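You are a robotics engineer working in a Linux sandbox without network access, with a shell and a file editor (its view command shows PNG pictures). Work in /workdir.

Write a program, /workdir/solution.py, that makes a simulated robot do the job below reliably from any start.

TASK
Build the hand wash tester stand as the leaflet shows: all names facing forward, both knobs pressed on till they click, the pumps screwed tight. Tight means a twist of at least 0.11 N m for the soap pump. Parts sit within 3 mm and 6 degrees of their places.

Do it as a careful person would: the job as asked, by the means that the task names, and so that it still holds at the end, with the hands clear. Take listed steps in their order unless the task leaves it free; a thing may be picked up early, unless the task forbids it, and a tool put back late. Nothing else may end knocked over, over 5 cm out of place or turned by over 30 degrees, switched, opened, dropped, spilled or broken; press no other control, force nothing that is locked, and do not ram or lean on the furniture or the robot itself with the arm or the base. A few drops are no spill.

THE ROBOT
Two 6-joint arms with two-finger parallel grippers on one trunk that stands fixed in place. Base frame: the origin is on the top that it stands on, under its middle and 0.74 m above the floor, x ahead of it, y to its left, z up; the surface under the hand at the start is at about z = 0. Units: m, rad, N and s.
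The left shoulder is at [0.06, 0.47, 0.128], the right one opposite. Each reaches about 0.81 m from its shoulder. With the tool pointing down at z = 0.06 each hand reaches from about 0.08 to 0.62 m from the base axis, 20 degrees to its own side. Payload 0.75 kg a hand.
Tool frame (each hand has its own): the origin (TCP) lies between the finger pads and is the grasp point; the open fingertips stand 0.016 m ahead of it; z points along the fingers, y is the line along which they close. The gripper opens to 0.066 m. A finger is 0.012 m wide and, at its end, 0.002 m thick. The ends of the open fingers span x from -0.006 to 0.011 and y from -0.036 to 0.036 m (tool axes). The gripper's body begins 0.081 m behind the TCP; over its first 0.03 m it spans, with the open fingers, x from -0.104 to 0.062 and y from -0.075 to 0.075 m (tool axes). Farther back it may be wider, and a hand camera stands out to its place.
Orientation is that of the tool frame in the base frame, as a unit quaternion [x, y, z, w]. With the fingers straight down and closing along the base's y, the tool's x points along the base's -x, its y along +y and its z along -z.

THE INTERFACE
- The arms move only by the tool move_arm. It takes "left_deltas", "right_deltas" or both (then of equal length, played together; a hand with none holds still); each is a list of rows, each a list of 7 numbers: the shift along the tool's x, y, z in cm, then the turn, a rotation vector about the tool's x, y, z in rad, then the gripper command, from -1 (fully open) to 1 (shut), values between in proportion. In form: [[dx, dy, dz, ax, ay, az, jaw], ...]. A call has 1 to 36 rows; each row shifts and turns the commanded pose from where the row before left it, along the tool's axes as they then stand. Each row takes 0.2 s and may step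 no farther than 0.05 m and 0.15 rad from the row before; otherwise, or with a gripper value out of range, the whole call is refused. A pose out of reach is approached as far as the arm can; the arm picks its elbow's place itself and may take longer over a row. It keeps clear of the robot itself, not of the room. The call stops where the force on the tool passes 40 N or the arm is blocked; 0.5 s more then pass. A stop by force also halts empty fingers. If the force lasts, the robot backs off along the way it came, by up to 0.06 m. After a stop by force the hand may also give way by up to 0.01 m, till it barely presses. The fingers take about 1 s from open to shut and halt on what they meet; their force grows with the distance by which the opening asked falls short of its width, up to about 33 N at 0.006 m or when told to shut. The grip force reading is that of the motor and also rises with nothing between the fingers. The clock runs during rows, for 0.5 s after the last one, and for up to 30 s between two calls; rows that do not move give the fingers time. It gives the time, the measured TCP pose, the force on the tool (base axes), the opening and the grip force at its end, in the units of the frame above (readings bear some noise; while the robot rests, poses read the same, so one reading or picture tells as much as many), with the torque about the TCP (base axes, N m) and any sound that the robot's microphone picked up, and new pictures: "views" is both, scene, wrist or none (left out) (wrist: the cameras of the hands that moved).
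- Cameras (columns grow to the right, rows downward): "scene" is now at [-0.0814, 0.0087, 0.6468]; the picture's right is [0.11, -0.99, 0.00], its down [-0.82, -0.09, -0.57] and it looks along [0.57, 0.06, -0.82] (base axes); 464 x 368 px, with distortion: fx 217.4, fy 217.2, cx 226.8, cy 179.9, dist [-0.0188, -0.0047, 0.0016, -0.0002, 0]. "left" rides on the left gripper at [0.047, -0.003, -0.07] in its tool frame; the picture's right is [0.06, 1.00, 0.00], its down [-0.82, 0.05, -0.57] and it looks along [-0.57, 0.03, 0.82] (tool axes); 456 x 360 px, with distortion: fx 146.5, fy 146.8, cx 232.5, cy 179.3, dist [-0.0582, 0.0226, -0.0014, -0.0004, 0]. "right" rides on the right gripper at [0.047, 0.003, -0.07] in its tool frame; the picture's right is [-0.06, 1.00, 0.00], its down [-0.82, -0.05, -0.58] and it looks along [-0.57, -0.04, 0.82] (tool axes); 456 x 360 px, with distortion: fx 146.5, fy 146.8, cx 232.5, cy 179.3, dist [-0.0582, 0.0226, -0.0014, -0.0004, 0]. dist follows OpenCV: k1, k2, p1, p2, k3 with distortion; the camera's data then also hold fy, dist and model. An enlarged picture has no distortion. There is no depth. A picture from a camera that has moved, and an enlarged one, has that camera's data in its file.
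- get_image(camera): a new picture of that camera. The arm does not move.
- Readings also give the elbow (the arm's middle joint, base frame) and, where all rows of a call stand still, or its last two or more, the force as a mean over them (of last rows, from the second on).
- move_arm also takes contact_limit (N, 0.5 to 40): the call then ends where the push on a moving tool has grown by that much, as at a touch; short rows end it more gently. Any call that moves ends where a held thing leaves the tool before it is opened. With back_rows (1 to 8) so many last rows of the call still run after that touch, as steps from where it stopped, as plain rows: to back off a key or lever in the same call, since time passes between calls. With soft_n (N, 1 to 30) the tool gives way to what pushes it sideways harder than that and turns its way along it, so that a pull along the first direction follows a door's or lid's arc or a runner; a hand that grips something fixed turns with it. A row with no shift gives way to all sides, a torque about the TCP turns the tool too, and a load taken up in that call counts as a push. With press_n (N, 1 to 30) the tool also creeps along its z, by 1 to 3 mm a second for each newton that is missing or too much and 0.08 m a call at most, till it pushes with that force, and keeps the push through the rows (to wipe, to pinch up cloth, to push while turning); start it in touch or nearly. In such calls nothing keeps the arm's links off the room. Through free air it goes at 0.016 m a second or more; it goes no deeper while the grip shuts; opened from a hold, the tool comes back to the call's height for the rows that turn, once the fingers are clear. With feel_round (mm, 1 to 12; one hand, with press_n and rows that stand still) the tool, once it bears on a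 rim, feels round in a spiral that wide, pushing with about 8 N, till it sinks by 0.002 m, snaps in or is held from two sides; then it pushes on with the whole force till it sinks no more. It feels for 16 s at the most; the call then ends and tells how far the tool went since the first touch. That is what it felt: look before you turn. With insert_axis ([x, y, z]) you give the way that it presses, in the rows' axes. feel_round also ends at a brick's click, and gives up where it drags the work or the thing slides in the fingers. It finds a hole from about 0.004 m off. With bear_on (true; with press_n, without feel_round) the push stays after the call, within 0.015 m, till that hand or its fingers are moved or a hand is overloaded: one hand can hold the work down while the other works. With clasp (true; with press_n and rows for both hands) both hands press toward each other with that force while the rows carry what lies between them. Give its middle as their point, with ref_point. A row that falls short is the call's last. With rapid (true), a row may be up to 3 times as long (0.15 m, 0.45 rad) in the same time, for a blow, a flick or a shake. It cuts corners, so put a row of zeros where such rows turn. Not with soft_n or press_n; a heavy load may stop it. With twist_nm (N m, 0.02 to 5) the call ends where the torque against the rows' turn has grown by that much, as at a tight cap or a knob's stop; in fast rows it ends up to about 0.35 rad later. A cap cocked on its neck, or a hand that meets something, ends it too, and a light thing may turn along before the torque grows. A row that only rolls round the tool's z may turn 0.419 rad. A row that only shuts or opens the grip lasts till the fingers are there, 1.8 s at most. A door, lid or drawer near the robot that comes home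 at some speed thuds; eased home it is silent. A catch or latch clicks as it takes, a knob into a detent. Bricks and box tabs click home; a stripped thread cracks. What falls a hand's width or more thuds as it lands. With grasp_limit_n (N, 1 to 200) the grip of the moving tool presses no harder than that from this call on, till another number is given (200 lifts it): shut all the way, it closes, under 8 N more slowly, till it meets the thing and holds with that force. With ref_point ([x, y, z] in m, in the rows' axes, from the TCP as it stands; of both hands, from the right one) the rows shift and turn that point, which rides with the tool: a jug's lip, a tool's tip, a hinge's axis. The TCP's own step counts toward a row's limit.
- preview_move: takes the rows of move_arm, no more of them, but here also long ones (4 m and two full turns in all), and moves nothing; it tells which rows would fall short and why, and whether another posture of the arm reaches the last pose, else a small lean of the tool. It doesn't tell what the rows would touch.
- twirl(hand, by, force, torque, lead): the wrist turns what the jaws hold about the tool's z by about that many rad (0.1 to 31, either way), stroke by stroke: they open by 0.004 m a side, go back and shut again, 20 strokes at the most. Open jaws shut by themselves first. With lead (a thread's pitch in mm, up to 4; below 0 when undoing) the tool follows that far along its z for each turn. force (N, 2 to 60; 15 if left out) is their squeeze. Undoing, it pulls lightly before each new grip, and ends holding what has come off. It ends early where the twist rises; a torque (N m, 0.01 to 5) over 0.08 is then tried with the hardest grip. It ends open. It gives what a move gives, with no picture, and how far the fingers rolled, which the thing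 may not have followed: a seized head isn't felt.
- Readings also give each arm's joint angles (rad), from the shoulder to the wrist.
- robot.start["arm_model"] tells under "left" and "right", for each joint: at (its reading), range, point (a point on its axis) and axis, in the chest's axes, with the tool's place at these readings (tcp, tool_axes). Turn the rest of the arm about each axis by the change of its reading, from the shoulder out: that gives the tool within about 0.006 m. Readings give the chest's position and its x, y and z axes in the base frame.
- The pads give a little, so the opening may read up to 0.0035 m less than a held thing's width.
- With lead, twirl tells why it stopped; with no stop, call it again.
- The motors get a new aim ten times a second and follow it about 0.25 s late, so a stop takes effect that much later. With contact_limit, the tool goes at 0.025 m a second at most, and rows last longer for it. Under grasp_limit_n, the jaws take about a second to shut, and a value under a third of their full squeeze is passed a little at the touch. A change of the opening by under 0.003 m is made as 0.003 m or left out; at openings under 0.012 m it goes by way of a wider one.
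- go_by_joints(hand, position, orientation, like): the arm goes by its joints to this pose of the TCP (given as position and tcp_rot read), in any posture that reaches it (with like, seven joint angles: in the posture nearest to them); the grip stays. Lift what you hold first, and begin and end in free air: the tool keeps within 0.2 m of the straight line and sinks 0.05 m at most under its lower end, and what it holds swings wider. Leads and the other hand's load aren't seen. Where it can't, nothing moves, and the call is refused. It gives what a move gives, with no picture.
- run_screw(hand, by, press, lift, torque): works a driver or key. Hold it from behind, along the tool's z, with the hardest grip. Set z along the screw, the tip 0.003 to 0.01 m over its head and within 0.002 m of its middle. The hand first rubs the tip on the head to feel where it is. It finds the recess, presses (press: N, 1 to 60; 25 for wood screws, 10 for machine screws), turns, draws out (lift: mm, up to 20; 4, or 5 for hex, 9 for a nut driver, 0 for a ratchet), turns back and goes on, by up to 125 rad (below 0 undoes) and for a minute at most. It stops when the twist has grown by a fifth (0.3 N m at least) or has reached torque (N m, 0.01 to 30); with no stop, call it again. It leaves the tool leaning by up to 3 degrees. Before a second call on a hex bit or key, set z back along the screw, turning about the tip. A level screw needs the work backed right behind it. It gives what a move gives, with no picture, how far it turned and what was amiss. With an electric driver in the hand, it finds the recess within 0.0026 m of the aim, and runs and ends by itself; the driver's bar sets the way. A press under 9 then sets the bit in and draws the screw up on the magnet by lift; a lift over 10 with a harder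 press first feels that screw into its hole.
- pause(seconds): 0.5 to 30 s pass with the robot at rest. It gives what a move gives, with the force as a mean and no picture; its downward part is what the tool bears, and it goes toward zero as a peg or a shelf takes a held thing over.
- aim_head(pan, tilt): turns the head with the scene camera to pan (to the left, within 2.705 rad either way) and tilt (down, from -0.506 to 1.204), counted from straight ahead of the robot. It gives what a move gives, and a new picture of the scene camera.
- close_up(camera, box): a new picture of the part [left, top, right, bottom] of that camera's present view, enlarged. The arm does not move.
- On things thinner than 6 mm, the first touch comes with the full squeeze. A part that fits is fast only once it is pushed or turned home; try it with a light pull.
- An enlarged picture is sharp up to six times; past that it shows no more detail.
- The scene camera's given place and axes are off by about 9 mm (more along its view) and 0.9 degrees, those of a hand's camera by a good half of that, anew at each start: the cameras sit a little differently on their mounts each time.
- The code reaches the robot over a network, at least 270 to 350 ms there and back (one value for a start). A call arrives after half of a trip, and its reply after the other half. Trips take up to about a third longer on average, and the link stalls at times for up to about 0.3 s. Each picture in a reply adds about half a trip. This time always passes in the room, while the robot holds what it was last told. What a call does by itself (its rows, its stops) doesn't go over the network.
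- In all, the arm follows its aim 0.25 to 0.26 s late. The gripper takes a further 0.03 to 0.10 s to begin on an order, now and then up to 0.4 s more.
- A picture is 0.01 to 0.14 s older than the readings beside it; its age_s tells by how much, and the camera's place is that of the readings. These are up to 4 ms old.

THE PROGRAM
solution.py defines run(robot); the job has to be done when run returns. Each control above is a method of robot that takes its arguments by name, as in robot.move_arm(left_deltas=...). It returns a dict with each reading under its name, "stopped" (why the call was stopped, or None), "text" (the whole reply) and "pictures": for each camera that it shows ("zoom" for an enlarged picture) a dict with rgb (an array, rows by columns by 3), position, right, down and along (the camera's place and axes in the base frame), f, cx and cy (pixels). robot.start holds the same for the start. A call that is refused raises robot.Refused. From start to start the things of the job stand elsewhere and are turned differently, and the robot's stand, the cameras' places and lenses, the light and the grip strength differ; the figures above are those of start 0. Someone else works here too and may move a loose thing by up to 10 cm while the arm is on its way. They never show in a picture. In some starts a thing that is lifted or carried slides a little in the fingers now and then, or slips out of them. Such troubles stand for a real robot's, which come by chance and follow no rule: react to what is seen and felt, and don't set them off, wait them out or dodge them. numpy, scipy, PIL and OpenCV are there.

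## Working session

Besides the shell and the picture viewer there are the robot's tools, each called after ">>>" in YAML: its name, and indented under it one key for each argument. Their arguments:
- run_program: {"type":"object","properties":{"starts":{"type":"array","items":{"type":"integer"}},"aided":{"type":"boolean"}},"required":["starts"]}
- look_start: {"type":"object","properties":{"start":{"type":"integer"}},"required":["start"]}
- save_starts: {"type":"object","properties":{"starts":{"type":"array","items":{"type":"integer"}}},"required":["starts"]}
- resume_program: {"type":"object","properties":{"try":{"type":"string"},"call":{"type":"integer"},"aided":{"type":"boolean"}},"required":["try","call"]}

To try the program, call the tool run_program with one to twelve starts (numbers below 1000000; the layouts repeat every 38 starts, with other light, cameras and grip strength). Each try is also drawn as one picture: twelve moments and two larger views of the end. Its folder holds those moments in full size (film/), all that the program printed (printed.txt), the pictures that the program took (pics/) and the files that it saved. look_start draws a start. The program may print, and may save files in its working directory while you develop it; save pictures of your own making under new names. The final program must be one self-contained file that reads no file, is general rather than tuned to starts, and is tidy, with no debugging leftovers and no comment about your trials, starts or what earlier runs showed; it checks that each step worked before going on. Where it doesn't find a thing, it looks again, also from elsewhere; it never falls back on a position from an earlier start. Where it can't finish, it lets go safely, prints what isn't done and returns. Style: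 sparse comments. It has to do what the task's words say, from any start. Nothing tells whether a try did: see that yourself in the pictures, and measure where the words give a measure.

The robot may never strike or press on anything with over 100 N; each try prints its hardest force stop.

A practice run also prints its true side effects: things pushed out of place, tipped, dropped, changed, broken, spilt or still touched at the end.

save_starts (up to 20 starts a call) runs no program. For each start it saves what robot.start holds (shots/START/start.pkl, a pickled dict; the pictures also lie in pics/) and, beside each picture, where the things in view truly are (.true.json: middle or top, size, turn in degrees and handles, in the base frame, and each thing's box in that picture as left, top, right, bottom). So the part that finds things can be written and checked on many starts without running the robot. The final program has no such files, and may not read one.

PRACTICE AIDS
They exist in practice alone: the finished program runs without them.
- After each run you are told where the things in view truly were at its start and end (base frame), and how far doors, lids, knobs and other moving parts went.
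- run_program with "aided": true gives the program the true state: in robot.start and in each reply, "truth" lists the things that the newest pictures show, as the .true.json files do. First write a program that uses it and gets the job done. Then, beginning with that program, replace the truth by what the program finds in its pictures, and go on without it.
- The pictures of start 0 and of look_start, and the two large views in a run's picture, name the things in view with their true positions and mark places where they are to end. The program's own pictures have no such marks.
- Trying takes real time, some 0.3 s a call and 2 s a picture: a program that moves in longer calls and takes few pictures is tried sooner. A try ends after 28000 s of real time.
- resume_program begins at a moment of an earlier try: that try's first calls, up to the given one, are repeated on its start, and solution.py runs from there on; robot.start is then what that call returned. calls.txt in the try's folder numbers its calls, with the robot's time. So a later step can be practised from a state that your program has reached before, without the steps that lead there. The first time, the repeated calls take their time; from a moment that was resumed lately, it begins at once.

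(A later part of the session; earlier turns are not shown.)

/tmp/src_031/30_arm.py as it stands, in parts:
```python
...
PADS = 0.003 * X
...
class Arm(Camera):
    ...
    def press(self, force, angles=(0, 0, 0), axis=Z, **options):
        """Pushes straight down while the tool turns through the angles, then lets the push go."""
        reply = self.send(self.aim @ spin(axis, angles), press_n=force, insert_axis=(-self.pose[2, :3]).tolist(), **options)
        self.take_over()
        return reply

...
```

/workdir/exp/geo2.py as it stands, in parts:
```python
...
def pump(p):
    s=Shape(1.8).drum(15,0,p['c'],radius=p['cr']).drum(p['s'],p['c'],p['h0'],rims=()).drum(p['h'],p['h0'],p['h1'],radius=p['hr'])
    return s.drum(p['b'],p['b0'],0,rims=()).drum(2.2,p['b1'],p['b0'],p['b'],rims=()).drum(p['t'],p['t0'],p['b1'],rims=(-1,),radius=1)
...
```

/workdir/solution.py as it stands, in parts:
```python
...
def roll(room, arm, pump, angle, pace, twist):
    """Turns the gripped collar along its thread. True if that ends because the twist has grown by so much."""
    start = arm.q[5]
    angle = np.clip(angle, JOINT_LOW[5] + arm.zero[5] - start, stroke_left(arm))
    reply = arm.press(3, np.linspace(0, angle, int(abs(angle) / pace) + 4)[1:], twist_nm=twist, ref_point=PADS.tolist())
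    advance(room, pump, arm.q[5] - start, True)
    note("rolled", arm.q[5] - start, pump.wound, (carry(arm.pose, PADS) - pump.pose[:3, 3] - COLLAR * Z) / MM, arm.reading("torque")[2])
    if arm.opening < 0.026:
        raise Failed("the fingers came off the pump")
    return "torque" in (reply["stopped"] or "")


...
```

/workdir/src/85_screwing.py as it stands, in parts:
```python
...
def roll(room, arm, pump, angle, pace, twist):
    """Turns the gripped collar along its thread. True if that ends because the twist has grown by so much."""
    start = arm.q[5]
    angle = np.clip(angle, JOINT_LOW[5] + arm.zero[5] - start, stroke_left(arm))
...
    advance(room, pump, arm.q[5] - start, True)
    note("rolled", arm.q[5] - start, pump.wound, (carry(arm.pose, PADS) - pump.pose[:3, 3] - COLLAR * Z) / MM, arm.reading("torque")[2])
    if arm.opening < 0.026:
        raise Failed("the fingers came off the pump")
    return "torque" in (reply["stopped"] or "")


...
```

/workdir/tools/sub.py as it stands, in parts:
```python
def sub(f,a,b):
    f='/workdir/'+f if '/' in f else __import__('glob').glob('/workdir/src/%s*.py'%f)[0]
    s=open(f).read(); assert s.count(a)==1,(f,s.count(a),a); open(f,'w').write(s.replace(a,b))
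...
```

```bash
cd /workdir; python - <<'EOF'
exec(open('/workdir/tools/sub.py').read())
sub('85','''    reply = arm.press(3, np.linspace(0, angle, int(abs(angle) / pace) + 4)[1:], twist_nm=twist, ref_point=PADS.tolist())
''','''    settling = [] if pump.wound else [0] * 5
    angles = settling + list(np.linspace(0, angle, int(abs(angle) / pace) + 4)[1:])
    reply = arm.press(3, angles, twist_nm=twist, ref_point=PADS.tolist())
''')
EOF
cat src/00_head.py src/10_shapes.py src/20_vision.py
```

```text
"""Builds the hand wash tester stand: bottles, tiles, bar, knobs, pumps."""
import itertools
from contextlib import suppress
from copy import copy
from functools import cached_property, lru_cache

import cv2
import numpy as np
from scipy import ndimage
from scipy.optimize import least_squares
from scipy.spatial import ConvexHull
from scipy.spatial.transform import Rotation

MM = 0.001
DEG = np.pi / 180
X, Y, Z = np.eye(3)
norm = np.linalg.norm
inv = np.linalg.inv


class Failed(Exception):
    """A step did not work out."""


class Lost(Failed):
    def __init__(self, thing):
        super().__init__(f"the {thing.name} isn't where it was")
        thing.lose(thing.middle)


# ---------------------------------------------------------------- geometry

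def turn(rotvec):
    return Rotation.from_rotvec(np.reshape(rotvec, (-1, 3))).as_matrix().reshape(np.shape(rotvec) + (3,))


def rotvec(R):
    return Rotation.from_matrix(R.reshape(-1, 3, 3)).as_rotvec().reshape(R.shape[:-1])


def frame(R=np.eye(3), p=(0, 0, 0)):
    R, p = np.asarray(R), np.asarray(p, float)
    M = np.zeros(np.broadcast_shapes(R.shape[:-2], p.shape[:-1]) + (4, 4))
    M[..., :3, :3], M[..., :3, 3], M[..., 3, 3] = R, p, 1
    return M


def shift(p):
    return frame(p=p)


def spin(axis, angle):
    return frame(turn(np.multiply.outer(angle, axis)))


def carry(M, points):
    return np.asarray(points) @ np.swapaxes(M[..., :3, :3], -1, -2) + (
        M[..., None, :3, 3] if np.ndim(points) > 1 else M[..., :3, 3])


def nudge(M, twist, pivot):
    """M shifted by twist[:3] and turned by twist[3:] about a point, in the outer axes."""
    R = turn(twist[..., 3:])
    return frame(R, twist[..., :3] + pivot - R @ pivot) @ M


def offset(A, B, pivot):
    """The twist that nudges A to B."""
    D = B @ inv(A)
    return np.concatenate([carry(D, pivot) - pivot, rotvec(D[..., :3, :3])], -1)


def unit(v):
    return v / np.maximum(norm(v, axis=-1, keepdims=True), 1e-12)


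def wrap(angle):
    return (angle + np.pi) % (2 * np.pi) - np.pi


def heading(v):
    return np.arctan2(v[..., 1], v[..., 0])


def between(a, b):
    return np.arccos(np.clip(np.sum(unit(a) * unit(b), -1), -1, 1))


def circle(n):
    return np.arange(n) * 2 * np.pi / n


def levelled(M):
    """The nearest pose that stands flat on the table."""
    return shift(M[:3, 3] * [1, 1, 0]) @ spin(Z, np.arctan2(M[1, 0] - M[0, 1], M[0, 0] + M[1, 1]))


# ---------------------------------------------------------------- shapes of the parts

class Solid:
    """A convex body."""

    def __init__(self, corners):
        self.corners = np.asarray(corners, float)
        self.planes = np.unique(ConvexHull(self.corners).equations.round(6), axis=0)
        self.centre = self.corners.mean(0)
        self.radius = norm(self.corners - self.centre, axis=1).max()

    def gap(self, points):
        """About how far the points lie outside."""
        normals = self.planes[:, :3]
        heights = points @ normals.T + self.planes[:, 3]
        first = heights.max(1)
        second = (heights - first[:, None] * normals[heights.argmax(1)] @ normals.T).max(1)
        return np.where(first > 0, np.hypot(first, second), first)

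    def hides(self, points, eye, grown=0.0):
        start = points @ self.planes[:, :3].T + self.planes[:, 3] - grown
        slope = (eye - points) @ self.planes[:, :3].T + 1e-12
        t = -start / slope
        return np.where(slope < 0, t, 0).max(1) < np.minimum(np.where(slope > 0, t, 1).min(1), 1)


def block(low, high):
    return Solid(list(itertools.product(*zip(low, high))))


class Shape:
    """Solids and sampled edges of a thing. Sizes are given in mm."""

    def __init__(self, step):
        self.step = step
        self.solids = []
        self.points, self.along, self.face_a, self.face_b = (np.zeros((0, 3)) for _ in range(4))
        self.radius, self.hollow, self.owner = np.zeros(0), np.zeros(0, bool), np.zeros(0, int)

    def add(self, points, along, face_a, face_b, radius=0.0, hollow=False):
        n = len(points)
        self.points = np.vstack([self.points, points * MM])
        self.along = np.vstack([self.along, np.broadcast_to(along, (n, 3))])
        self.face_a = np.vstack([self.face_a, np.broadcast_to(face_a, (n, 3))])
        self.face_b = np.vstack([self.face_b, np.broadcast_to(face_b, (n, 3))])
        self.radius = np.append(self.radius, np.broadcast_to(radius * MM, n))
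        self.hollow = np.append(self.hollow, np.broadcast_to(hollow, n))
        self.owner = np.append(self.owner, np.full(n, len(self.solids) - 1))

    def spread(self, length):
        n = max(3, round(length / self.step))
        return (np.arange(n) + 0.75) / (n + 0.5)

    def line(self, a, b, face_a, face_b, radius=0.0):
        self.add(a + np.outer(self.spread(norm(b - a)), b - a), unit(b - a), face_a, face_b, radius)

    def ring(self, centre, r, up, out=1, radius=0.0):
        n = max(12, round(2 * np.pi * r / self.step))
        radial = spin(Z, circle(n))[:, :3, 0]
        self.add(centre + radial * (r - radius) - up * radius * Z, np.cross(Z, radial), up * Z, out * radial, radius, out < 0)
        return self

    def box(self, low, high, radius=0.0):
        low, high = np.array(low, float), np.array(high, float)
        self.solids.append(block(low * MM, high * MM))
        mid, half = (low + high) / 2, (high - low) / 2 - radius
        for t, a, b in ((X, Y, Z), (Y, Z, X), (Z, X, Y)):
            for i, j in itertools.product((-1, 1), repeat=2):
                corner = mid + (i * a + j * b) * half
                self.line(corner - t * half, corner + t * half, i * a, j * b, radius)
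        return self

    def drum(self, r, z0, z1, r1=None, at=(0, 0), rims=(-1, 1), sides=True, radius=0.0):
        r1 = r if r1 is None else r1
        radial = spin(Z, circle(12))[:, :3, 0]
        foot, top = np.array([*at, z0], float), np.array([*at, z1], float)
        self.solids.append(Solid(np.vstack([foot + radial * r, top + radial * r1]) * MM))
        for up in rims:
            self.ring(top if up > 0 else foot, r1 if up > 0 else r, up, radius=radius)
        s = self.spread(z1 - z0)
        for side in (-1, 1) if sides else ():
            self.add(foot + np.outer(s, top - foot), side * Z, 0 * Z, 0 * Z, r + s * (r1 - r))
        return self

    def recess(self, centre, length, width):
        half = np.array([length, width, 0]) / 2
        for t, out in ((X, Y), (X, -Y), (Y, X), (Y, -X)):
            mid = centre + out * half
            self.line(mid - t * half, mid + t * half, Z, -Z - 0.01 * out)

    def join(self, other, pose):
        R = pose[:3, :3].T
        self.add(carry(pose, other.points) / MM, other.along @ R, other.face_a @ R, other.face_b @ R,
                 other.radius / MM, other.hollow)
        self.owner[-len(other.owner):] = other.owner + len(self.solids)
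        self.solids += [Solid(carry(pose, solid.corners)) for solid in other.solids]
        return self

    @property
    def corners(self):
        return np.vstack([solid.corners for solid in self.solids])

    @property
    def ridges(self):
        return self.points + self.radius[:, None] * unit(self.face_a + self.face_b)

    def seen_from(self, eye):
        """Visible edge samples: indices, places, outward directions, and which lie on an outline."""
        sight = unit(eye - self.points)
        a, b = np.sum(sight * self.face_a, 1), np.sum(sight * self.face_b, 1)
        ridge = self.face_a + self.face_b
        flank = ~ridge.any(1)
        out = unit(np.cross(self.along, sight))
        out[np.sum(out * ridge, 1) < 0] *= -1
        outline = np.where(flank, np.abs(np.sum(sight * self.along, 1)) < 0.97, (a > 0) != (b > 0))
        crease = (a > 0.25) & (b > 0.25)
        points = self.points + self.radius[:, None] * np.where(outline[:, None], out, unit(ridge))
        shown = outline & (~self.hollow | (a > 0)) | crease
        probe = points + 0.4 * MM * np.where(outline[:, None], out, sight)
        for k, solid in enumerate(self.solids):
            rest = np.flatnonzero(shown & (self.owner != k))
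            shown[rest] &= ~solid.hides(probe[rest] + sight[rest] * MM, eye, -0.1 * MM)
            outline[rest] &= ~solid.hides(probe[rest], probe[rest] - sight[rest])
        index = np.flatnonzero(shown)
        return index, points[index], out[index], outline[index]


COLOURS = ("pink", "yellow", "green", "purple")
POCKET_X = (-90, -30, 30, 90)
POST_X = (-136, 136)
ROW_Y, SLOT_Y = 15.8, -35.1
BASE_TOP, POCKET_FLOOR, SLOT_FLOOR, BAR_Z, PIN_TOP, THREAD_TOP = 28, 8, 16, 78.5, 97, 97.7
SHOULDER, NECK_TOP, BAR_THICKNESS, REST_TOP, HOLDER_TOP = 70, 94, 7, 12, 73.5


def base_shape():
    shape = Shape(5).box((-152, -50, 0), (152, 50, BASE_TOP))
    for x in POCKET_X:
        shape.recess(np.array([x, ROW_Y, BASE_TOP - 0.5]), 43.7, 43.7)
        shape.recess(np.array([x, SLOT_Y, BASE_TOP - 0.5]), 45.7, 13.7)
    for x in POST_X:
        shape.drum(6, BASE_TOP, BAR_Z, at=(x, ROW_Y), rims=(), sides=False)
        shape.drum(3, BAR_Z, PIN_TOP, at=(x, ROW_Y), rims=(), sides=False)
    return shape


def bottle_shape():
    shape = Shape(2.5).box((-21, -21, 0), (21, 21, SHOULDER), 2.7).drum(11, SHOULDER, 90.2, rims=(1,))
    return shape.drum(11, 90.2, NECK_TOP, 9.9, rims=(1,), sides=False).ring(NECK_TOP * Z, 9, 1, -1)


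def tile_shape():
    return Shape(2).box((-22, -6, 0), (22, 6, 30), 1.5)


def bar_shape():
    shape = Shape(3).box((-150, -20, 0), (150, 20, BAR_THICKNESS))
    for x in POCKET_X + POST_X:
        shape.ring(np.array([x, 0, BAR_THICKNESS]), 12.3 if x in POCKET_X else 3.5, 1, -1)
    return shape


def rest_shape():
    shape = Shape(4).box((-53, -6, 0), (53, 6, 8))
    return shape.box((-65, -33, 0), (-53, 33, REST_TOP)).box((53, -33, 0), (65, 33, REST_TOP))


def knob_shape():
    top = Shape(4).drum(10, 15, 18, 7, rims=(1,), sides=False)  # few samples, as glare may wipe out this rim
    return Shape(1.5).drum(10, 0, 15).join(top, np.eye(4))


@lru_cache(None)
def pump_shape(nozzle=None):
    """A pump from its collar's lower rim, with the nozzle turned by so many rad from the front."""
    shape = Shape(1.8).drum(15, 0, 17, radius=0.8).ring(0 * Z, 12, -1, -1)
    shape.drum(4.5, 17, 29, rims=()).drum(11, 29, 41.3, radius=2.4).drum(5.5, -13, 0, rims=()).drum(2.2, -22, -13, 5.5, rims=())
    shape.join(Shape(4).drum(2, -62.5, -22, rims=()).drum(0.9, -66, -62.5, 2, rims=(-1,), sides=False), np.eye(4))
    if nozzle is not None:
        shape.join(Shape(1.5).box((-4, -26, 33.5), (4, -9, 40.5), 1.5), spin(Z, nozzle))
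    return shape


def holder_shape():
    return Shape(4).box((-55.5, -55.5, 0), (55.5, 55.5, HOLDER_TOP))


def leaflet_shape():
    shape = Shape(8).join(Shape(8).box((0, -212.5, 0), (2, 212.5, 303)), spin(Y, 30.3 * DEG))
    shape.solids.append(Solid([(x, y, z) for y in (-0.2, 0.2) for x, z in ((0.01, 0), (0.15, 0.24), (0.23, 0))]))
    return shape


def finger_shape(side):
    """A finger, from its tip's inner face. Only the edges that the hand's camera sees are sampled."""
    shape, mirror, facing = Shape(2), np.array([1, side, 1]), unit(np.array([47, 0, -80.0]))
    for a, b, out in (((9.05, -0.4, 15.9), (16.25, 15.5, -20), X + side * Y),
                      ((-1.2, -0.2, 15.9), (-15.7, 3.4, -30), -side * Y),
                      ((9.05, -0.1, 15.9), (-1.2, -0.2, 15.9), -side * Y)):
        shape.line(a * mirror, b * mirror, facing, 0.01 * out - facing)
    for sections in (((16, -1.2, 9, 0, 0.5), (-40, -19, 20.3, 4, 24.5)),
                     ((-38, -19, 20, 4, 24), (-52, -27, 30, 5, 29), (-76, -25, 25, 7, 29))):
        shape.solids.append(Solid([np.array([x, y, z]) * mirror * MM for z, x0, x1, y0, y1 in sections
                                   for x in (x0, x1) for y in (y0, y1)]))
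    return shape


FINGERS = {side: finger_shape(side) for side in (-1, 1)}


# ---------------------------------------------------------------- fitting shapes to pictures

HUES = {"wood": (31, 10), "yellow": (50, 8), "green": (141, 30), "purple": (263, 22), "pink": (340, 17)}
REVERSED = {"white": 0.6, "metal": 1}  # worth of an outline where the thing is darker than its ground


def balanced(rgb):
    """The picture scaled so that the grey table top comes out near 1 in each channel."""
    image = rgb.astype(np.float32)
    smooth = cv2.blur(image, (5, 5))[::3, ::3].reshape(-1, 3) + 1
    level = smooth.mean(1)
    cast = smooth / level[:, None]
    grey = (level > 45) & (np.abs(cast[:, 1] - 1.02) < 0.05) & (np.abs(cast[:, 2] - cast[:, 0] - 0.15) < 0.45)
    if grey.sum() < 50:
        return image / 110
    return image / (np.median(cast[grey], 0) * np.median(level[grey])).astype(np.float32)


class View:
    """A picture with its lens, and the best known pose of its camera."""

    def __init__(self, picture):
        self.rgb = balanced(picture["rgb"])
        self.size = np.array(self.rgb.shape[1::-1])
        self.focal = np.array([picture["f"], picture.get("fy", picture["f"])])
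        self.centre = np.array([picture["cx"], picture["cy"]]) - 0.5
        self.dist = np.array(picture.get("dist", np.zeros(5)), float)
        axes = np.array([picture["right"], picture["down"], picture["along"]]).T
        self.pose = self.given = frame(turn(rotvec(axes)), picture["position"])
        self.fingers = []
        self.maps = {}
        self.raw = picture  # note(

    @cached_property
    def soft(self):
        return cv2.GaussianBlur(self.rgb, (0, 0), 1.2)

    @cached_property
    def grain(self):
        """The usual strength of an edge that is nothing but noise."""
        slope = norm(ndimage.gaussian_filter(self.rgb, (1.5, 1, 0), (0, 1, 0)), axis=2)
        return np.percentile(slope[self.soft[..., 1] >= min(0.4, self.soft[..., 1].max())], 35)

    def pixels(self, local):
        depth = np.maximum(local[..., 2], 1e-3)
        x, y = np.clip(local[..., 0] / depth, -4, 4), np.clip(local[..., 1] / depth, -4, 4)
        if self.dist.any():
            k1, k2, p1, p2, _ = self.dist
            r = x * x + y * y
            k = 1 + r * (k1 + k2 * r)
            x, y = x * k + 2 * p1 * x * y + p2 * (r + 2 * x * x), y * k + p1 * (r + 2 * y * y) + 2 * p2 * x * y
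        return np.stack([x, y], -1) * self.focal + self.centre

    def project(self, points):
        return self.pixels(carry(inv(self.pose), points))

    def inside(self, uv, margin=2):
        return np.all((uv >= margin) & (uv <= self.size - 1 - margin), -1)

    def tone(self, name):
        """How much each pixel looks like the named material, from 0 to about 1."""
        if name not in self.maps:
            smooth = cv2.GaussianBlur(self.rgb, (0, 0), 0.9)
            hue, saturation, value = cv2.split(cv2.cvtColor(smooth + 0.02, cv2.COLOR_RGB2HSV))
            if name in HUES:
                middle, width = HUES[name]
                tone = np.exp(-(((hue - middle + 180) % 360 - 180) / width) ** 4)
                tone *= np.clip(saturation / 0.2 - 0.6, 0, 1) * np.clip(value / 0.12 - 0.8, 0, 1)
                if name == "wood":
                    bright = np.percentile(value[tone > 0.5], 80) if (tone > 0.5).any() else 1
                    tone *= np.minimum(value / bright, 1.2)
            elif name == "black":
                tone = np.clip((0.7 - value) / 0.45, 0, 1.3)
            else:
                tone = smooth.min(2) * np.clip(2 - saturation / 0.2, 0, 1)
            self.maps[name] = tone.astype(np.float32)
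        return self.maps[name]


def sample(image, uv):
    uv = uv.astype(np.float32)
    return cv2.remap(image, uv[..., 0], uv[..., 1], cv2.INTER_LINEAR, borderMode=cv2.BORDER_REPLICATE)


def hidden(points, eyes, screens):
    """Which lines of sight are cut by one of the (solid, pose) pairs."""
    points, eyes = np.broadcast_arrays(np.atleast_2d(points), eyes)
    rays, cut = unit(eyes - points), np.zeros(len(points), bool)
    for solid, pose in screens:
        to_centre = carry(pose, solid.centre) - points
        near = np.sum(to_centre ** 2, 1) - np.sum(to_centre * rays, 1) ** 2 < (solid.radius + MM) ** 2
        if near.any():
            cut[near] |= solid.hides(carry(inv(pose), points[near]), carry(inv(pose), eyes[near]), MM)
    return cut


class Guess:
    """A pose that may be off by about `spread` (three shifts, three turns) along `axes`."""

    def __init__(self, pose, spread=(0,) * 6, pivot=None, axes=np.eye(3)):
        self.start = pose
        self.pivot = pose[:3, 3] if pivot is None else pivot
        self.spread = np.kron(np.eye(2), axes) * np.multiply(spread, [MM] * 3 + [DEG] * 3)
        self.u = np.zeros(6)
        self.covariance = self.spread @ self.spread.T

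    def at(self, u):
        return nudge(self.start, u @ self.spread.T, self.pivot)

    @property
    def pose(self):
        return self.at(self.u)


class Sight:
    """One shape as one view shows it. `screens` are (solid, pose) pairs that may hide it."""

    def __init__(self, view, shape, tone, thing, camera=None, screens=()):
        self.view, self.shape, self.tone, self.thing = view, shape, view.tone(tone), thing
        self.coloured, self.reversed = tone in COLOURS, REVERSED.get(tone, -1)
        self.camera = camera or Guess(view.pose)
        self.screens = list(screens)
        self.share = self.count = self.cover = 0
        self.tone_name = tone  # note(

    def pixels(self, points, thing=None, camera=None):
        thing = self.thing.pose if thing is None else thing
        camera = self.camera.pose if camera is None else camera
        return self.view.pixels(carry(inv(camera) @ thing, points))

    def varied(self, points, guess, u):
        pose = guess.at(u)
        return self.pixels(points, pose if guess is self.thing else None, pose if guess is self.camera else None)

    def shows(self, points):
        thing, camera = self.thing.pose, self.camera.pose
        screens = self.screens + [(solid, camera @ pose) for solid, pose in self.view.fingers]
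        return (self.view.inside(self.pixels(points)) & (carry(inv(camera) @ thing, points)[:, 2] > 0.01)
                & ~hidden(carry(thing, points), camera[:3, 3], screens))

    def choose(self):
        """Picks the edge samples that should be visible."""
        index, points, out, outline = self.shape.seen_from(carry(inv(self.thing.pose), self.camera.pose[:3, 3]))
        keep = self.shows(points)
        self.cover = keep.sum() / max(len(keep), 1)
        uv = self.pixels(points)
        tangent = self.pixels(points + 0.2 * MM * self.shape.along[index]) - uv
        if keep.any():  # thin out the edges that look short
            keep &= norm(tangent, axis=1) > index * 0.618 % 1 * 0.8 * np.median(norm(tangent[keep], axis=1))
        self.index, self.points, self.outline = index[keep], points[keep], outline[keep]
        self.uv, self.tangent = uv[keep], unit(tangent[keep])
        self.normal = self.tangent[:, ::-1] * [1, -1]
        outward = np.sum((self.pixels(self.points + MM * out[keep]) - self.uv) * self.normal, 1)
        self.normal[outward < 0] *= -1
        self.scale = np.abs(outward) + 1e-6
        return len(self.index) >= 6

    def contrast(self, uv, blur):
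        """How well the outline, placed at uv, parts the shape's material from the rest."""
        tone = cv2.GaussianBlur(self.tone, (0, 0), blur)
        uv, step = uv[:, self.outline], self.normal[self.outline] * (blur + 1)
        rise = sample(tone, uv - step) - sample(tone, uv + step)
        if self.reversed > 0:
            step = step[:, ::-1] * [1, -1]
            rise = 2 * (np.maximum(rise, -self.reversed * rise) - np.abs(sample(tone, uv - step) - sample(tone, uv + step)))
        return np.tanh(rise * self.view.inside(uv) / 0.3).sum(1) / max(self.outline.sum(), 1)

    def seek(self, guess, grain, draws=1200):
        """Coarse search over one guess; `grain` is the size of the shape's features in mm."""
        rng = np.random.default_rng(0)
        best, width, score = guess.u[None], 1.3, [0]
        for blur in (1, 0.7, 0.5, 0.3):
            if not self.choose() or not self.outline.any():
                return 0
            tries = best[rng.integers(len(best), size=draws)] + rng.normal(0, width, (draws, 6))
            tries[:len(best)] = best
            score = self.contrast(self.varied(self.points, guess, tries), max(0.8, blur * grain * np.median(self.scale)))
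            best = tries[np.argsort(0.002 * np.sum(tries ** 2, 1) - score)[:8]]
            guess.u, width, draws = best[0], width * (0.25 if blur == 1 else 0.5), 400
        return max(score)

    def aligned(self, uv):
        """Whether the picture's edges at uv, a row for each sample, run the way that the shape's do."""
        across, along = (norm(sample(self.view.soft, uv + d[:, None]) - sample(self.view.soft, uv - d[:, None]), axis=2)
                         for d in (self.normal, self.tangent))
        return np.clip(2.5 - 4 * along / (across + 0.01), 0, 1)

    def match(self, reach):
        """Finds the picture's edge within `reach` mm of each sample."""
        if not self.choose():
            self.found, self.weight, self.edges = self.uv, np.zeros(len(self.uv)), np.full((len(self.uv), 1), np.inf)
            return
        span = np.clip(reach * self.scale, 2.5, 30)
        steps = np.arange(-int(span.max()) - 4, int(span.max()) + 5)
        line = self.uv[:, None] + steps[:, None] * self.normal[:, None]
        side = (self.tangent * np.clip(self.scale * self.shape.step / 5, 0.5, 2)[:, None])[:, None]
        colour = sum(sample(self.view.rgb, line + k * side) for k in range(-2, 3)) / 5
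        if self.coloured:
            light = colour[:, len(steps) // 2 - 4:len(steps) // 2].mean((1, 2), keepdims=True)
            colour = (colour - 0.9 * self.outline[:, None, None] * colour.mean(2, keepdims=True)) / (0.08 + 0.5 * light)
        tone = sum(sample(self.tone, line + k * side) for k in (-1.5, 0, 1.5)) / 3
        strength = norm(ndimage.gaussian_filter1d(colour, 1.0, axis=1, order=1), axis=2)
        before, here, after = strength[:, 2:-4], strength[:, 3:-3], strength[:, 4:-2]
        inner, outer = tone[:, :-6], tone[:, 6:]
        crease = 2 * np.minimum(inner, outer) - 1 if self.coloured else inner + outer
        fitting = np.where(self.outline[:, None], (inner - outer) / 0.3, crease).clip(max(self.reversed, 0), 1)
        quality = np.minimum(here / 0.04, 1 + here) * fitting * ((here >= before) & (here > after))
        if self.reversed > 0:
            quality *= self.aligned(line[:, 3:-3]) * (here > 5 * self.view.grain)
        places = steps[3:-3] + np.clip(0.5 * (before - after) / np.minimum(before - 2 * here + after, -1e-9), -0.5, 0.5)
        best = np.arange(len(line)), np.argmax(quality * np.maximum(1 - 0.6 * (places / span[:, None]) ** 2, 0), 1)
        self.found = self.uv + places[best][:, None] * self.normal
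        self.weight = np.clip(quality[best] * 1.5 - 0.1, 0, 1) * np.where(self.outline, 1, 0.3)
        self.edges = np.where(quality > np.where(self.outline, 0.14, 0.29)[:, None], places - places[best][:, None], np.inf)

    def misses(self, uv):
        return np.sum((uv - self.found) * self.normal, -1)


def fit(sights, reaches=(3, 2, 1.2, 0.8)):
    """Moves all guesses till the shapes' edges lie on those in the pictures."""
    guesses = list({id(g): g for s in sights for g in (s.thing, s.camera) if g.spread.any()}.values())
    size = 6 * len(guesses)
    for reach in reaches:
        for sight in sights:
            sight.match(reach)
        for strictness in (1, 0.6, 0.4):
            hessian, slope = np.eye(size), np.concatenate([g.u for g in guesses])
            for sight in sights:
                miss = sight.misses(sight.pixels(sight.points))
                jacobian = np.zeros((size, len(miss)))
                for i, g in enumerate(guesses):
                    if g is sight.thing or g is sight.camera:
                        moved = sight.varied(sight.points, g, g.u + 1e-3 * np.eye(6))
                        jacobian[6 * i:6 * i + 6] = (sight.misses(moved) - miss) / 1e-3
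                tolerance = np.maximum(strictness * reach * sight.scale, 0.6)
                weight = sight.weight / (1 + (miss / tolerance) ** 2) ** 2 / (1 + (0.5 * sight.scale) ** 2)
                hessian += (jacobian * weight) @ jacobian.T
                slope += jacobian @ (weight * miss)
            for g, step in zip(guesses, np.linalg.solve(hessian, slope).reshape(-1, 6)):
                g.u = g.u - step
    covariance = inv(hessian)
    for i, g in enumerate(guesses):
        g.covariance = g.spread @ covariance[6 * i:6 * i + 6, 6 * i:6 * i + 6] @ g.spread.T
    for sight in sights:
        miss = np.abs(sight.misses(sight.pixels(sight.points))[:, None] - sight.edges).min(1)
        sight.good = miss < np.maximum(1.0, 0.6 * sight.scale)
        sight.count = np.sum(sight.good & sight.outline)
        sight.share = sight.count / max(sight.outline.sum(), 1)
        sight.score = (sight.count + sight.good.sum()) / max(sight.outline.sum() + len(miss), 1)


def fit_from_many(sight, tries=16):
    """The best of several fits: from the sight's guess as it stands, then from others within its spread."""
    rng, fits = np.random.default_rng(0), []
    for k in range(tries):
        trial = copy(sight)
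        trial.thing = copy(sight.thing)
        if k:
            trial.thing.u = rng.uniform(-1, 1, 6) * min(k - 1, 1 + k / tries)
        fit([trial])
        fits.append(trial)
        if trial.score > 0.86:
            break
    return max(fits, key=lambda trial: trial.score - 0.006 * np.sum(trial.thing.u ** 2))
```

```bash
cd /workdir; cat src/35_things.py src/40_room.py src/50_calibration.py
```

```text
# ---------------------------------------------------------------- the things of the job

class Kind:
    """A sort of thing. Sizes are in mm.

    grain: size of the features that it is found by; sides: how often it repeats in a turn (0: round);
    tilts: the angles that it can rest at; faces: the turns that change nothing but the place of its name;
    name_zone: half width, y, lower and upper end of the name.
    """

    def __init__(self, name, shape, tone, grain, sides, tilts=(0,), faces=(np.eye(4),), name_zone=None):
        self.name, self.shape, self.tone, self.grain, self.sides = name, shape, tone, grain, sides
        self.faces, self.name_zone = np.array(faces), name_zone
        self.middle = (shape.corners.min(0) + shape.corners.max(0)) / 2
        self.radius = norm(shape.corners - self.middle, axis=1).max()
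        self.rests = [self.resting(spin(X, tilt * DEG)) for tilt in tilts]

    def resting(self, attitude):
        return shift(-np.append(carry(attitude, self.middle)[:2], carry(attitude, self.shape.corners)[:, 2].min())) @ attitude

    @cached_property
    def tumbles(self):
        """Attitudes that it may end in after a fall."""
        if self.radius > 0.1:
            return [self.resting(spin(Y, a * DEG) @ spin(X, b * DEG)) for a in (0, 7, 14) for b in (-30, 0, 30)]
        turns = circle(8)[:8 // self.sides] if self.sides else [0]
        return [self.resting(spin(X, k * np.pi / 8) @ spin(Z, a)) for k in range(9) for a in (turns if k % 8 else [0])]

    def reach(self, pose):
        """Its radius as seen from above."""
        return norm((self.shape.corners - self.middle) @ pose[:2, :3].T, axis=1).max()

    def handled(self, holds, depth, standoff, entry, hover, balls):
        """It sinks `entry` into its place, from `hover` above, and is held `depth` ahead of the TCP.

        holds: for each height its diameter, or its widths along x and y. Only the first serves to put it in place.
        """
        self.depth, self.standoff, self.entry, self.hover = np.array([depth, standoff, entry, hover]) * MM
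        self.holds, self.balls = np.outer(list(holds), Z) * MM, balls
        self.widths, grasps = np.array([np.resize(width, 3) * MM for width in holds.values()]), []
        for hold, width in zip(self.holds, holds.values()):
            lean, side, ahead = map(np.ravel, np.meshgrid(circle(36), circle(4 if np.ndim(width) else 24), (depth, depth + 3.5)))
            grasps.append(shift((3.5 * X + np.outer(ahead, Z)) * MM) @ spin(Y, np.pi + lean) @ spin(Z, side) @ shift(-hold))
        self.grasps = np.concatenate(grasps)
        return self

    def pinched(self, width, ahead):
        """Adds grasps that close along z, on the rim of the first hold."""
        self.widths[0, 2] = width * MM
        rim = [shift((3.5 * X + ahead * Z) * MM) @ spin(X, way * np.pi / 2) @ spin(Z, circle(24)) for way in (-1, 1)]
        self.grasps = np.concatenate([self.grasps, np.concatenate(rim) @ shift(-self.holds[0])])
        return self

    def hold(self, grasps):
        """Which of the holds lies between the pads."""
        return norm(carry(grasps, self.holds) - self.depth * Z, axis=-1).argmin(-1)

    def width(self, grasps):
        return self.widths[self.hold(grasps), np.abs(grasps[..., 1, :3]).argmax(-1)]


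def cage(half_x, half_y, z0, z1, r, n):
    return np.vstack([beads((x, y, z0), (x, y, z1), r, r, n) for x in (-half_x, half_x) for y in {-half_y, half_y}])


BASE = Kind("base", base_shape(), "wood", 6, 1)
HOLDER = Kind("pump holder", holder_shape(), "wood", 6, 4)
LEAFLET = Kind("leaflet", leaflet_shape(), "white", 15, 1)
BAR_REST = Kind("bar rest", rest_shape(), "wood", 4, 2)
BAR = Kind("bar", bar_shape(), "metal", 4, 2, faces=spin(Z, circle(2))).handled(
    {3.5: (300, 40)}, 10, 55, 17, 40, np.vstack([beads((-144, y, 3.5), (144, y, 3.5), 8, 8, 20) for y in (-13, 13)]))
BAR.rests.insert(0, shift(REST_TOP * MM * Z))
BOTTLE = Kind("bottle", bottle_shape(), None, 5, 4, (0, 90), spin(Z, circle(4)), (13, -21, 38, 62)).handled(
    {56: (42, 42), 84: 22}, 5, 75, 20, 45, np.vstack([cage(12, 12, 11, 60, 13, 5), beads((0, 0, 83), (0, 0, 83), 14, 14, 1)]))
TILE = Kind("tile", tile_shape(), None, 3, 2, (0, 90),
            [flip @ half for flip in (np.eye(4), shift(0.03 * Z) @ spin(Y, np.pi)) for half in spin(Z, circle(2))],
            (11, -6, 18.5, 23.5)).handled(
    {24: (44, 12), 6: (44, 12)}, 9, 50, 12, 35, np.vstack([cage(x, 0, 6, 24, 8, 3) for x in (5, 16)]))
KNOB = Kind("knob", knob_shape(), "black", 3, 0, (0, 90)).handled(
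    {10: 20}, 10, 50, 12, 35, beads((0, 0, 9), (0, 0, 9), 13, 13, 1))
PUMP = Kind("pump", pump_shape(), "white", 3, 0, (100, 86), spin(Z, circle(4))).handled(
    {8.5: 30, -32: 4, -54: 4}, 8, 60, 5, 85,
    np.vstack([beads((0, 0, -63), (0, 0, -8), 4, 7, 8), beads((0, 0, 8), (0, 0, 33), 17, 26, 2)])).pinched(17, 23.5)
PARTS = (BOTTLE, TILE, BAR, KNOB, PUMP)


class Thing:
    def __init__(self, kind, colour=None, seat=None):
        self.kind, self.tone, self.name = kind, colour or kind.tone, f"{colour} {kind.name}" if colour else kind.name
        self.seat = seat
        self.pose = self.nozzle = self.lost_at = None
        self.rest = kind.rests[0]
        self.crooked = self.tumbled = self.placed = self.done = self.sought = False
        self.failures = self.detours = self.aimings = self.wound = self.quality = 0
        self.evidence = np.zeros(len(kind.faces))

    @property
    def shape(self):
        return self.kind.shape if self.nozzle is None else pump_shape(self.nozzle)

    @property
    def middle(self):
        return carry(self.pose, self.kind.middle)

    @property
    def corners(self):
        return carry(self.pose, self.shape.corners)

    @property
    def front_known(self):
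        return not self.kind.name_zone or np.diff(np.sort(self.evidence))[-1] >= 1

    @property
    def dropped(self):
        return self.lost_at is not None and self.kind in PARTS

    @property
    def oddness(self):
        """How much better it has to fit in this attitude than in a usual one."""
        return 0.15 * (self.tumbled + (self.kind is KNOB) * (1 - self.pose[2, 2]))

    def adopt(self, trial):
        self.pose, self.rest, self.crooked, self.tumbled, self.nozzle = trial.pose, trial.rest, trial.crooked, trial.tumbled, None
        self.evidence = -10.0 * ((self.pose @ self.kind.faces)[:, 2, 2] < -0.5) * (not self.dropped)

    def lose(self, where):
        self.pose, self.placed, self.done, self.lost_at = None, False, False, where * [1, 1, 0]

    def settled(self):
        """Its pose, put back exactly on what it rests on."""
        turned = frame(levelled(self.pose @ inv(self.rest))[:3, :3]) @ self.rest
        return self.pose if self.crooked or self.placed else shift((self.middle - carry(turned, self.kind.middle)) * [1, 1, 0]) @ turned


def seat(x, y, z):
    return shift(np.array([x, y, z]) * MM)


def make_things():
    return ([Thing(kind) for kind in (BASE, LEAFLET, HOLDER, BAR_REST)] + [Thing(BAR, seat=seat(0, ROW_Y, BAR_Z))]
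            + [Thing(BOTTLE, colour, seat(x, ROW_Y, POCKET_FLOOR)) for colour, x in zip(COLOURS, POCKET_X)]
            + [Thing(TILE, colour, seat(x, SLOT_Y, SLOT_FLOOR)) for colour, x in zip(COLOURS, POCKET_X)]
            + [Thing(KNOB) for _ in POST_X] + [Thing(PUMP) for _ in POCKET_X])


# ---------------------------------------------------------------- keeping clear

WALL_Y, WALL_X, CRUISE = 0.572, 0.745, 0.12
FIXTURES = [
    Shape(9).drum(52, 0, 45).solids[0],
    block((-0.03, -0.03, 0), (0.03, 0.03, 0.8)),
    block((-0.16, -0.07, 0.55), (0.03, 0.07, 0.8)),
    *[Shape(9).drum(105, 0, 80, at=(60, y)).solids[0] for y in (-470, 470)],
    block((0.17, -1.0, 0), (0.52, -0.462, 0.05)),
    block((0.5, -1.0, 0), (0.75, -0.6, 0.3)),
]
UNSEEN = [block((0, -0.45, 0), (0.7, 0.5, 0.11)),
          Solid([(x, y, z) for y in (-0.3, 0.33) for x, z in ((0.49, 0), (0.64, 0.28), (0.75, 0.28), (0.75, 0))])]
TABLE = np.array([(0.02, -0.47), (0.68, 0.52)])


def clearance(balls, obstacles, cap=0.05, floor=True):
    """The least gap, for each set of balls, to the table, the walls and the obstacles."""
    centres, radii = balls[..., :3], balls[..., 3]
    gaps = np.minimum(WALL_Y - centres[..., 1], WALL_X - centres[..., 0])
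    gaps = np.minimum((np.minimum(gaps, centres[..., 2] + 0.003) if floor else gaps) - radii, cap)
    for solid, pose in obstacles:
        corners = carry(pose, solid.corners)
        low, high = corners.min(0), corners.max(0)
        near = centres[..., 2] < high[2] + radii + cap
        for axis in (0, 1):
            near &= np.abs(centres[..., axis] - (low[axis] + high[axis]) / 2) < (high[axis] - low[axis]) / 2 + radii + cap
        if near.any():
            gaps[near] = np.minimum(gaps[near], solid.gap(carry(inv(pose), centres[near])) - radii[near])
    return gaps.min(-1)


def ramp(arm, a, b, pace=1.0):
    """Evenly spaced joint angles from a to b, one for each row of a move."""
    probe = arm.tool(np.linspace(a, b, 9))
    length = norm(np.diff(probe[:, :3, 3], axis=0), axis=1).max() * 8
    angle = norm(rotvec((inv(probe[:-1]) @ probe[1:])[:, :3, :3]), axis=1).max() * 8
    n = int(max(length / 0.04, angle / 0.135, np.abs(b - a).max() / 0.18) / pace) + 1
    return np.linspace(a, b, n + 1)[1:]


class Room:
    """The robot, the things on its table, and free ways between them."""

    def __init__(self, robot):
        self.link = Link(robot)
        self.head = Camera(self.link, "scene")
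        self.arms = [Arm(self.link, "left"), Arm(self.link, "right")]
        self.things, self.unseen = make_things(), UNSEEN
        self.base, self.picture, self.ready = self.things[0], None, False

    def all(self, kind):
        return [thing for thing in self.things if thing.kind is kind]

    def other(self, arm):
        return self.arms[arm is self.arms[0]]

    @property
    def bearer(self):
        return next((arm for arm in self.arms if arm.held), None)

    def put_base(self, pose):
        self.base.pose = pose
        for thing in self.things:
            if thing.placed:
                thing.pose = None if pose is None else pose @ thing.seat

    def screens(self, *ignored):
        return [(solid, thing.pose) for thing in self.things if thing.pose is not None and thing not in ignored
                for solid in thing.shape.solids]

    def obstacles(self, *ignored):
        return [(solid, np.eye(4)) for solid in FIXTURES + self.unseen] + self.screens(*ignored)

    @staticmethod
    def moving_balls(arm, path):
        balls = arm.balls(path, max(arm.opening, arm.jaw))
        if arm.held:
            balls = np.concatenate([balls, place_balls(arm.tool(path) @ arm.grasp, arm.held.kind.balls)], -2)
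        return balls

    def transit_gap(self, arm, path):
        balls, other = self.moving_balls(arm, path), self.other(arm)
        theirs = other.balls(other.q, other.opening)[::2]
        apart = norm(balls[:, ::2, None, :3] - theirs[:, :3], axis=-1) - balls[:, ::2, None, 3] - theirs[:, 3]
        return np.minimum(clearance(balls, self.obstacles(arm.held)), apart.min((1, 2)) - 0.02)

    def route(self, arm, goal, margin):
        start = arm.q
        ends = np.minimum(self.transit_gap(arm, np.array([start, goal])) - 0.003, margin)

        def free(a, b):
            path = ramp(arm, a, b, 0.35)
            along = [np.abs(path - end).max(1) for end in (start, goal)]
            needed = np.minimum(np.minimum(ends[0] + 0.04 * along[0], ends[1] + 0.04 * along[1]), margin)
            return np.all(self.transit_gap(arm, path) >= needed) and tilt(path) < tilt(np.array([start, goal])) + 0.45

        def tilt(path):
            return between((arm.tool(path) @ arm.grasp)[:, :3, 2], Z).max() if arm.held and arm.held.kind is BOTTLE else 0

        def raised(q):
            lifts = [shift(h * Z + back * unit(arm.shoulder - arm.tool(q)[:3, 3]) * [1, 1, 0])
                     for h, back in ((0.04, 0), (0.08, 0.01), (0.13, 0.04), (0.18, 0.08))]
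            ups = arm.solve(np.array(lifts) @ arm.tool(q))
            return [up for up in ups if arm.leeway(up) > 0 and np.abs(up - q).max() < 1.5 and free(q, up)]

        def detour(q):
            height = self.moving_balls(arm, q)[:, 2].min()
            return height + 3 * far * max(CRUISE - height, 0)

        far = norm((arm.tool(start) - arm.tool(goal))[:2, 3]) > 0.06
        firsts, lasts = [start] + raised(start), [goal] + raised(goal)
        for first, last in sorted(itertools.product(firsts, lasts), key=lambda pair: sum(map(detour, pair))):
            if free(first, last):
                return [first, last, goal]
        rng = np.random.default_rng(0)
        for width in np.linspace(0.1, 0.8, 250):
            first, last = firsts[rng.integers(len(firsts))], lasts[rng.integers(len(lasts))]
            via = first + (last - first) * rng.uniform(0, 1, 6) + rng.normal(0, width, 6) * [0.5, 0.5, 0.7, 1, 1, 1]
            if arm.leeway(via) > 0 and free(first, via) and free(via, last):
                return [first, via, last, goal]
        raise Failed(f"no free way for the {arm.name} arm")

    def travel(self, arm, pose, margin=0.02):
        stops = [arm.q] + self.route(arm, arm.solve(pose), margin)
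        path = np.vstack([ramp(arm, a, b) for a, b in zip(stops, stops[1:]) if (a != b).any()] + stops[-1:])[:-1]
        if len(path) > 2:
            path = np.vstack([path[:-1], path[-1] + np.outer([0.4, 0.1, 0], path[-2] - path[-1])])
        arm.follow(path)

    def park(self, *arms):
        for arm in arms or self.arms:
            attitudes = spin(Z, circle(12)) @ frame(arm.origin[:3, :3]) if arm.held else spin(Y, [np.pi])
            q = arm.solve(shift((0.36, 0.43 * arm.side, 0.29)) @ attitudes)
            ease = np.minimum(np.minimum(arm.leeway(q), 10 * self.transit_gap(arm, q)), 0.3)
            goal = q[np.argmax(ease - 0.03 * np.abs(q - arm.q).max(1))]
            if np.abs(arm.q - goal).max() > 0.15:
                self.travel(arm, arm.tool(goal))


# ---------------------------------------------------------------- calibration

def whitener(covariance, floor):
    return np.linalg.cholesky(inv(covariance + np.diag(np.repeat(floor, 3) ** 2))).T


def finger_sights(view, opening, mount):
    view.fingers = []
    return [Sight(view, shape, "black", Guess(shift(side * opening / 2 * Y)), mount) for side, shape in FINGERS.items()]


def find_mount(arm, views):
    """Where the camera sits on the hand, from the open fingers in its pictures."""
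    mount = Guess(arm.nominal_mount, (6, 6, 6, 0.5, 0.5, 0.5))
    sights = [sight for view in views for sight in finger_sights(view, arm.opening, mount)]
    best, width = np.zeros((1, 6)), 1.2
    rng = np.random.default_rng(0)
    for blur in (6, 4, 2.5, 1.5):
        tries = best[rng.integers(len(best), size=500)] + rng.normal(0, width, (500, 6)) * [1, 1, 1, 0, 0, 0]
        score = sum(s.contrast(s.varied(s.points, mount, tries), blur) for s in sights[:6] if s.choose())
        best, width = tries[np.argsort(-score)[:6]], width * 0.4
        mount.u = best[0]
    fit(sights)
    return mount


def viewpoints(target, distances, count, tilt=1.1, seed=0):
    """Random tool poses whose camera has the target in clear view, beside the fingers."""
    rng = np.random.default_rng(seed)
    lean, roll = rng.uniform(-np.pi, np.pi, (2, count))
    poses = spin(Z, lean) @ spin(Y, np.pi - rng.uniform(0, tilt, count)) @ spin(Z, roll)
    ahead = np.outer(rng.uniform(*distances, count), unit(np.array([-0.12, 0, 1]))) + [0.047, 0, -0.07]
    return shift(target) @ poses @ shift(-ahead)


def calibration_poses(room, arm, target, count):
    poses = viewpoints(target, (0.22, 0.42), 4000)
    q = arm.solve(poses)
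    q = q[(arm.leeway(q) > 0.2) & (poses[:, 2, 3] > 0.19) & (np.abs(q[:, 3]) < 1.6)]
    q = q[room.transit_gap(arm, q) > 0.04]
    chosen = [arm.q]
    for _ in range(count):
        apart = norm((q[:, None] - np.array(chosen)) * [2, 2, 1.5, 1, 1.5, 0.5], axis=2).min(1)
        chosen.append(q[np.argmax(apart)])
    return arm.tool(np.array(sorted(chosen[1:], key=lambda q: q[3] + q[5])))


def adjust(room, base, records, mounts):
    """Solves for the joints' zeros, the cameras' places and the base's pose. Returns each record's misfit."""
    per_arm = np.concatenate([np.array([1, 1, 1, 3, 3, 5]) * DEG, np.repeat([6 * MM, 0.5 * DEG], 3)])
    spread = np.concatenate([per_arm, per_arm, np.array([6, 6, 10]) * MM, np.full(3, 0.7 * DEG),
                             np.array([20, 20, 0.2]) * MM, np.array([0.05, 0.05, 3]) * DEG])
    start = base.pose

    def apply(u):
        x = (u * spread).reshape(-1, 6)
        for arm, zero, twist in zip(room.arms, x[0:4:2], x[1:4:2]):
            arm.zero, arm.mount = zero, nudge(arm.nominal_mount, twist, arm.nominal_mount[:3, 3])
        room.head.error = nudge(np.eye(4), x[4], np.zeros(3))
        base.pose = nudge(start, x[5], start[:3, 3])

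    def misfits(u):
        apply(u)
        rows = [weight @ offset(seen.pose, then @ inv(base.pose) @ camera.locate(view).pose, seen.pivot)
                for camera, view, then, seen, weight in records]
        rows += [whitener(seen.covariance, (0.4 * MM, 0.1 * DEG)) @ offset(seen.pose, arm.mount, seen.pivot)
                 for arm, seen in mounts.items()]
        return np.concatenate(rows + [u])

    result = least_squares(misfits, least_squares(misfits, np.zeros(36), max_nfev=6).x, loss="soft_l1", f_scale=2, max_nfev=12)
    return norm(misfits(result.x)[:6 * len(records)].reshape(-1, 6), axis=1)


def base_record(room, base, camera, view, spread):
    """Measures a camera's pose against the base."""
    rough = Guess(view.pose, spread)
    sight = Sight(view, base.shape, "wood", Guess(base.pose), rough, room.screens(base))
    sight.seek(rough, 6, 3000)
    fit([sight], (5, 3))
    sight.camera = seen = Guess(rough.pose, (30, 30, 30, 10, 10, 10), base.pose[:3, 3])
    fit([sight])
    if sight.share < 0.75 or sight.count < 80:
        return []
    return [(camera, view, base.pose, seen, whitener(0.2 * seen.covariance, (0.25 * MM, 0.08 * DEG)))]


def calibrate(room, base):
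    """Looks at the base from many sides and fits the arms' errors. False if the pictures don't agree."""
    corners = carry(base.pose, base.shape.corners)
    records, mounts = base_record(room, base, room.head, room.head.shoot(corners), (10, 4, 14, 0.2, 0.2, 0.2)), {}
    for arm in room.arms:
        views, nominal = [], []
        for pose in calibration_poses(room, arm, base.pose[:3, 3], 9):
            room.travel(arm, pose, 0.035)
            views.append(arm.shoot())
            nominal.append(offset(arm.nominal_mount, inv(arm.read_pose()) @ views[-1].given, np.zeros(3)))
        room.park(arm)
        arm.nominal_mount = nudge(arm.nominal_mount, np.mean(nominal, 0), np.zeros(3))
        mounts[arm] = find_mount(arm, views)
        arm.mount = mounts[arm].pose
        for view in views:
            records += base_record(room, base, arm, arm.locate(view), (10, 10, 10, 3, 3, 4))
    good = [record for record, misfit in zip(records, adjust(room, base, records, mounts)) if misfit < 7]
    if min(sum(record[0] is arm for record in good) for arm in room.arms) < 7:
        return False
    misfit = adjust(room, base, good, mounts)
    note("calibrated", len(records), misfit.round(1), [(a.zero / DEG, offset(a.nominal_mount, a.mount, a.mount[:3, 3]) / U6) for a in room.arms])
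    return True
```

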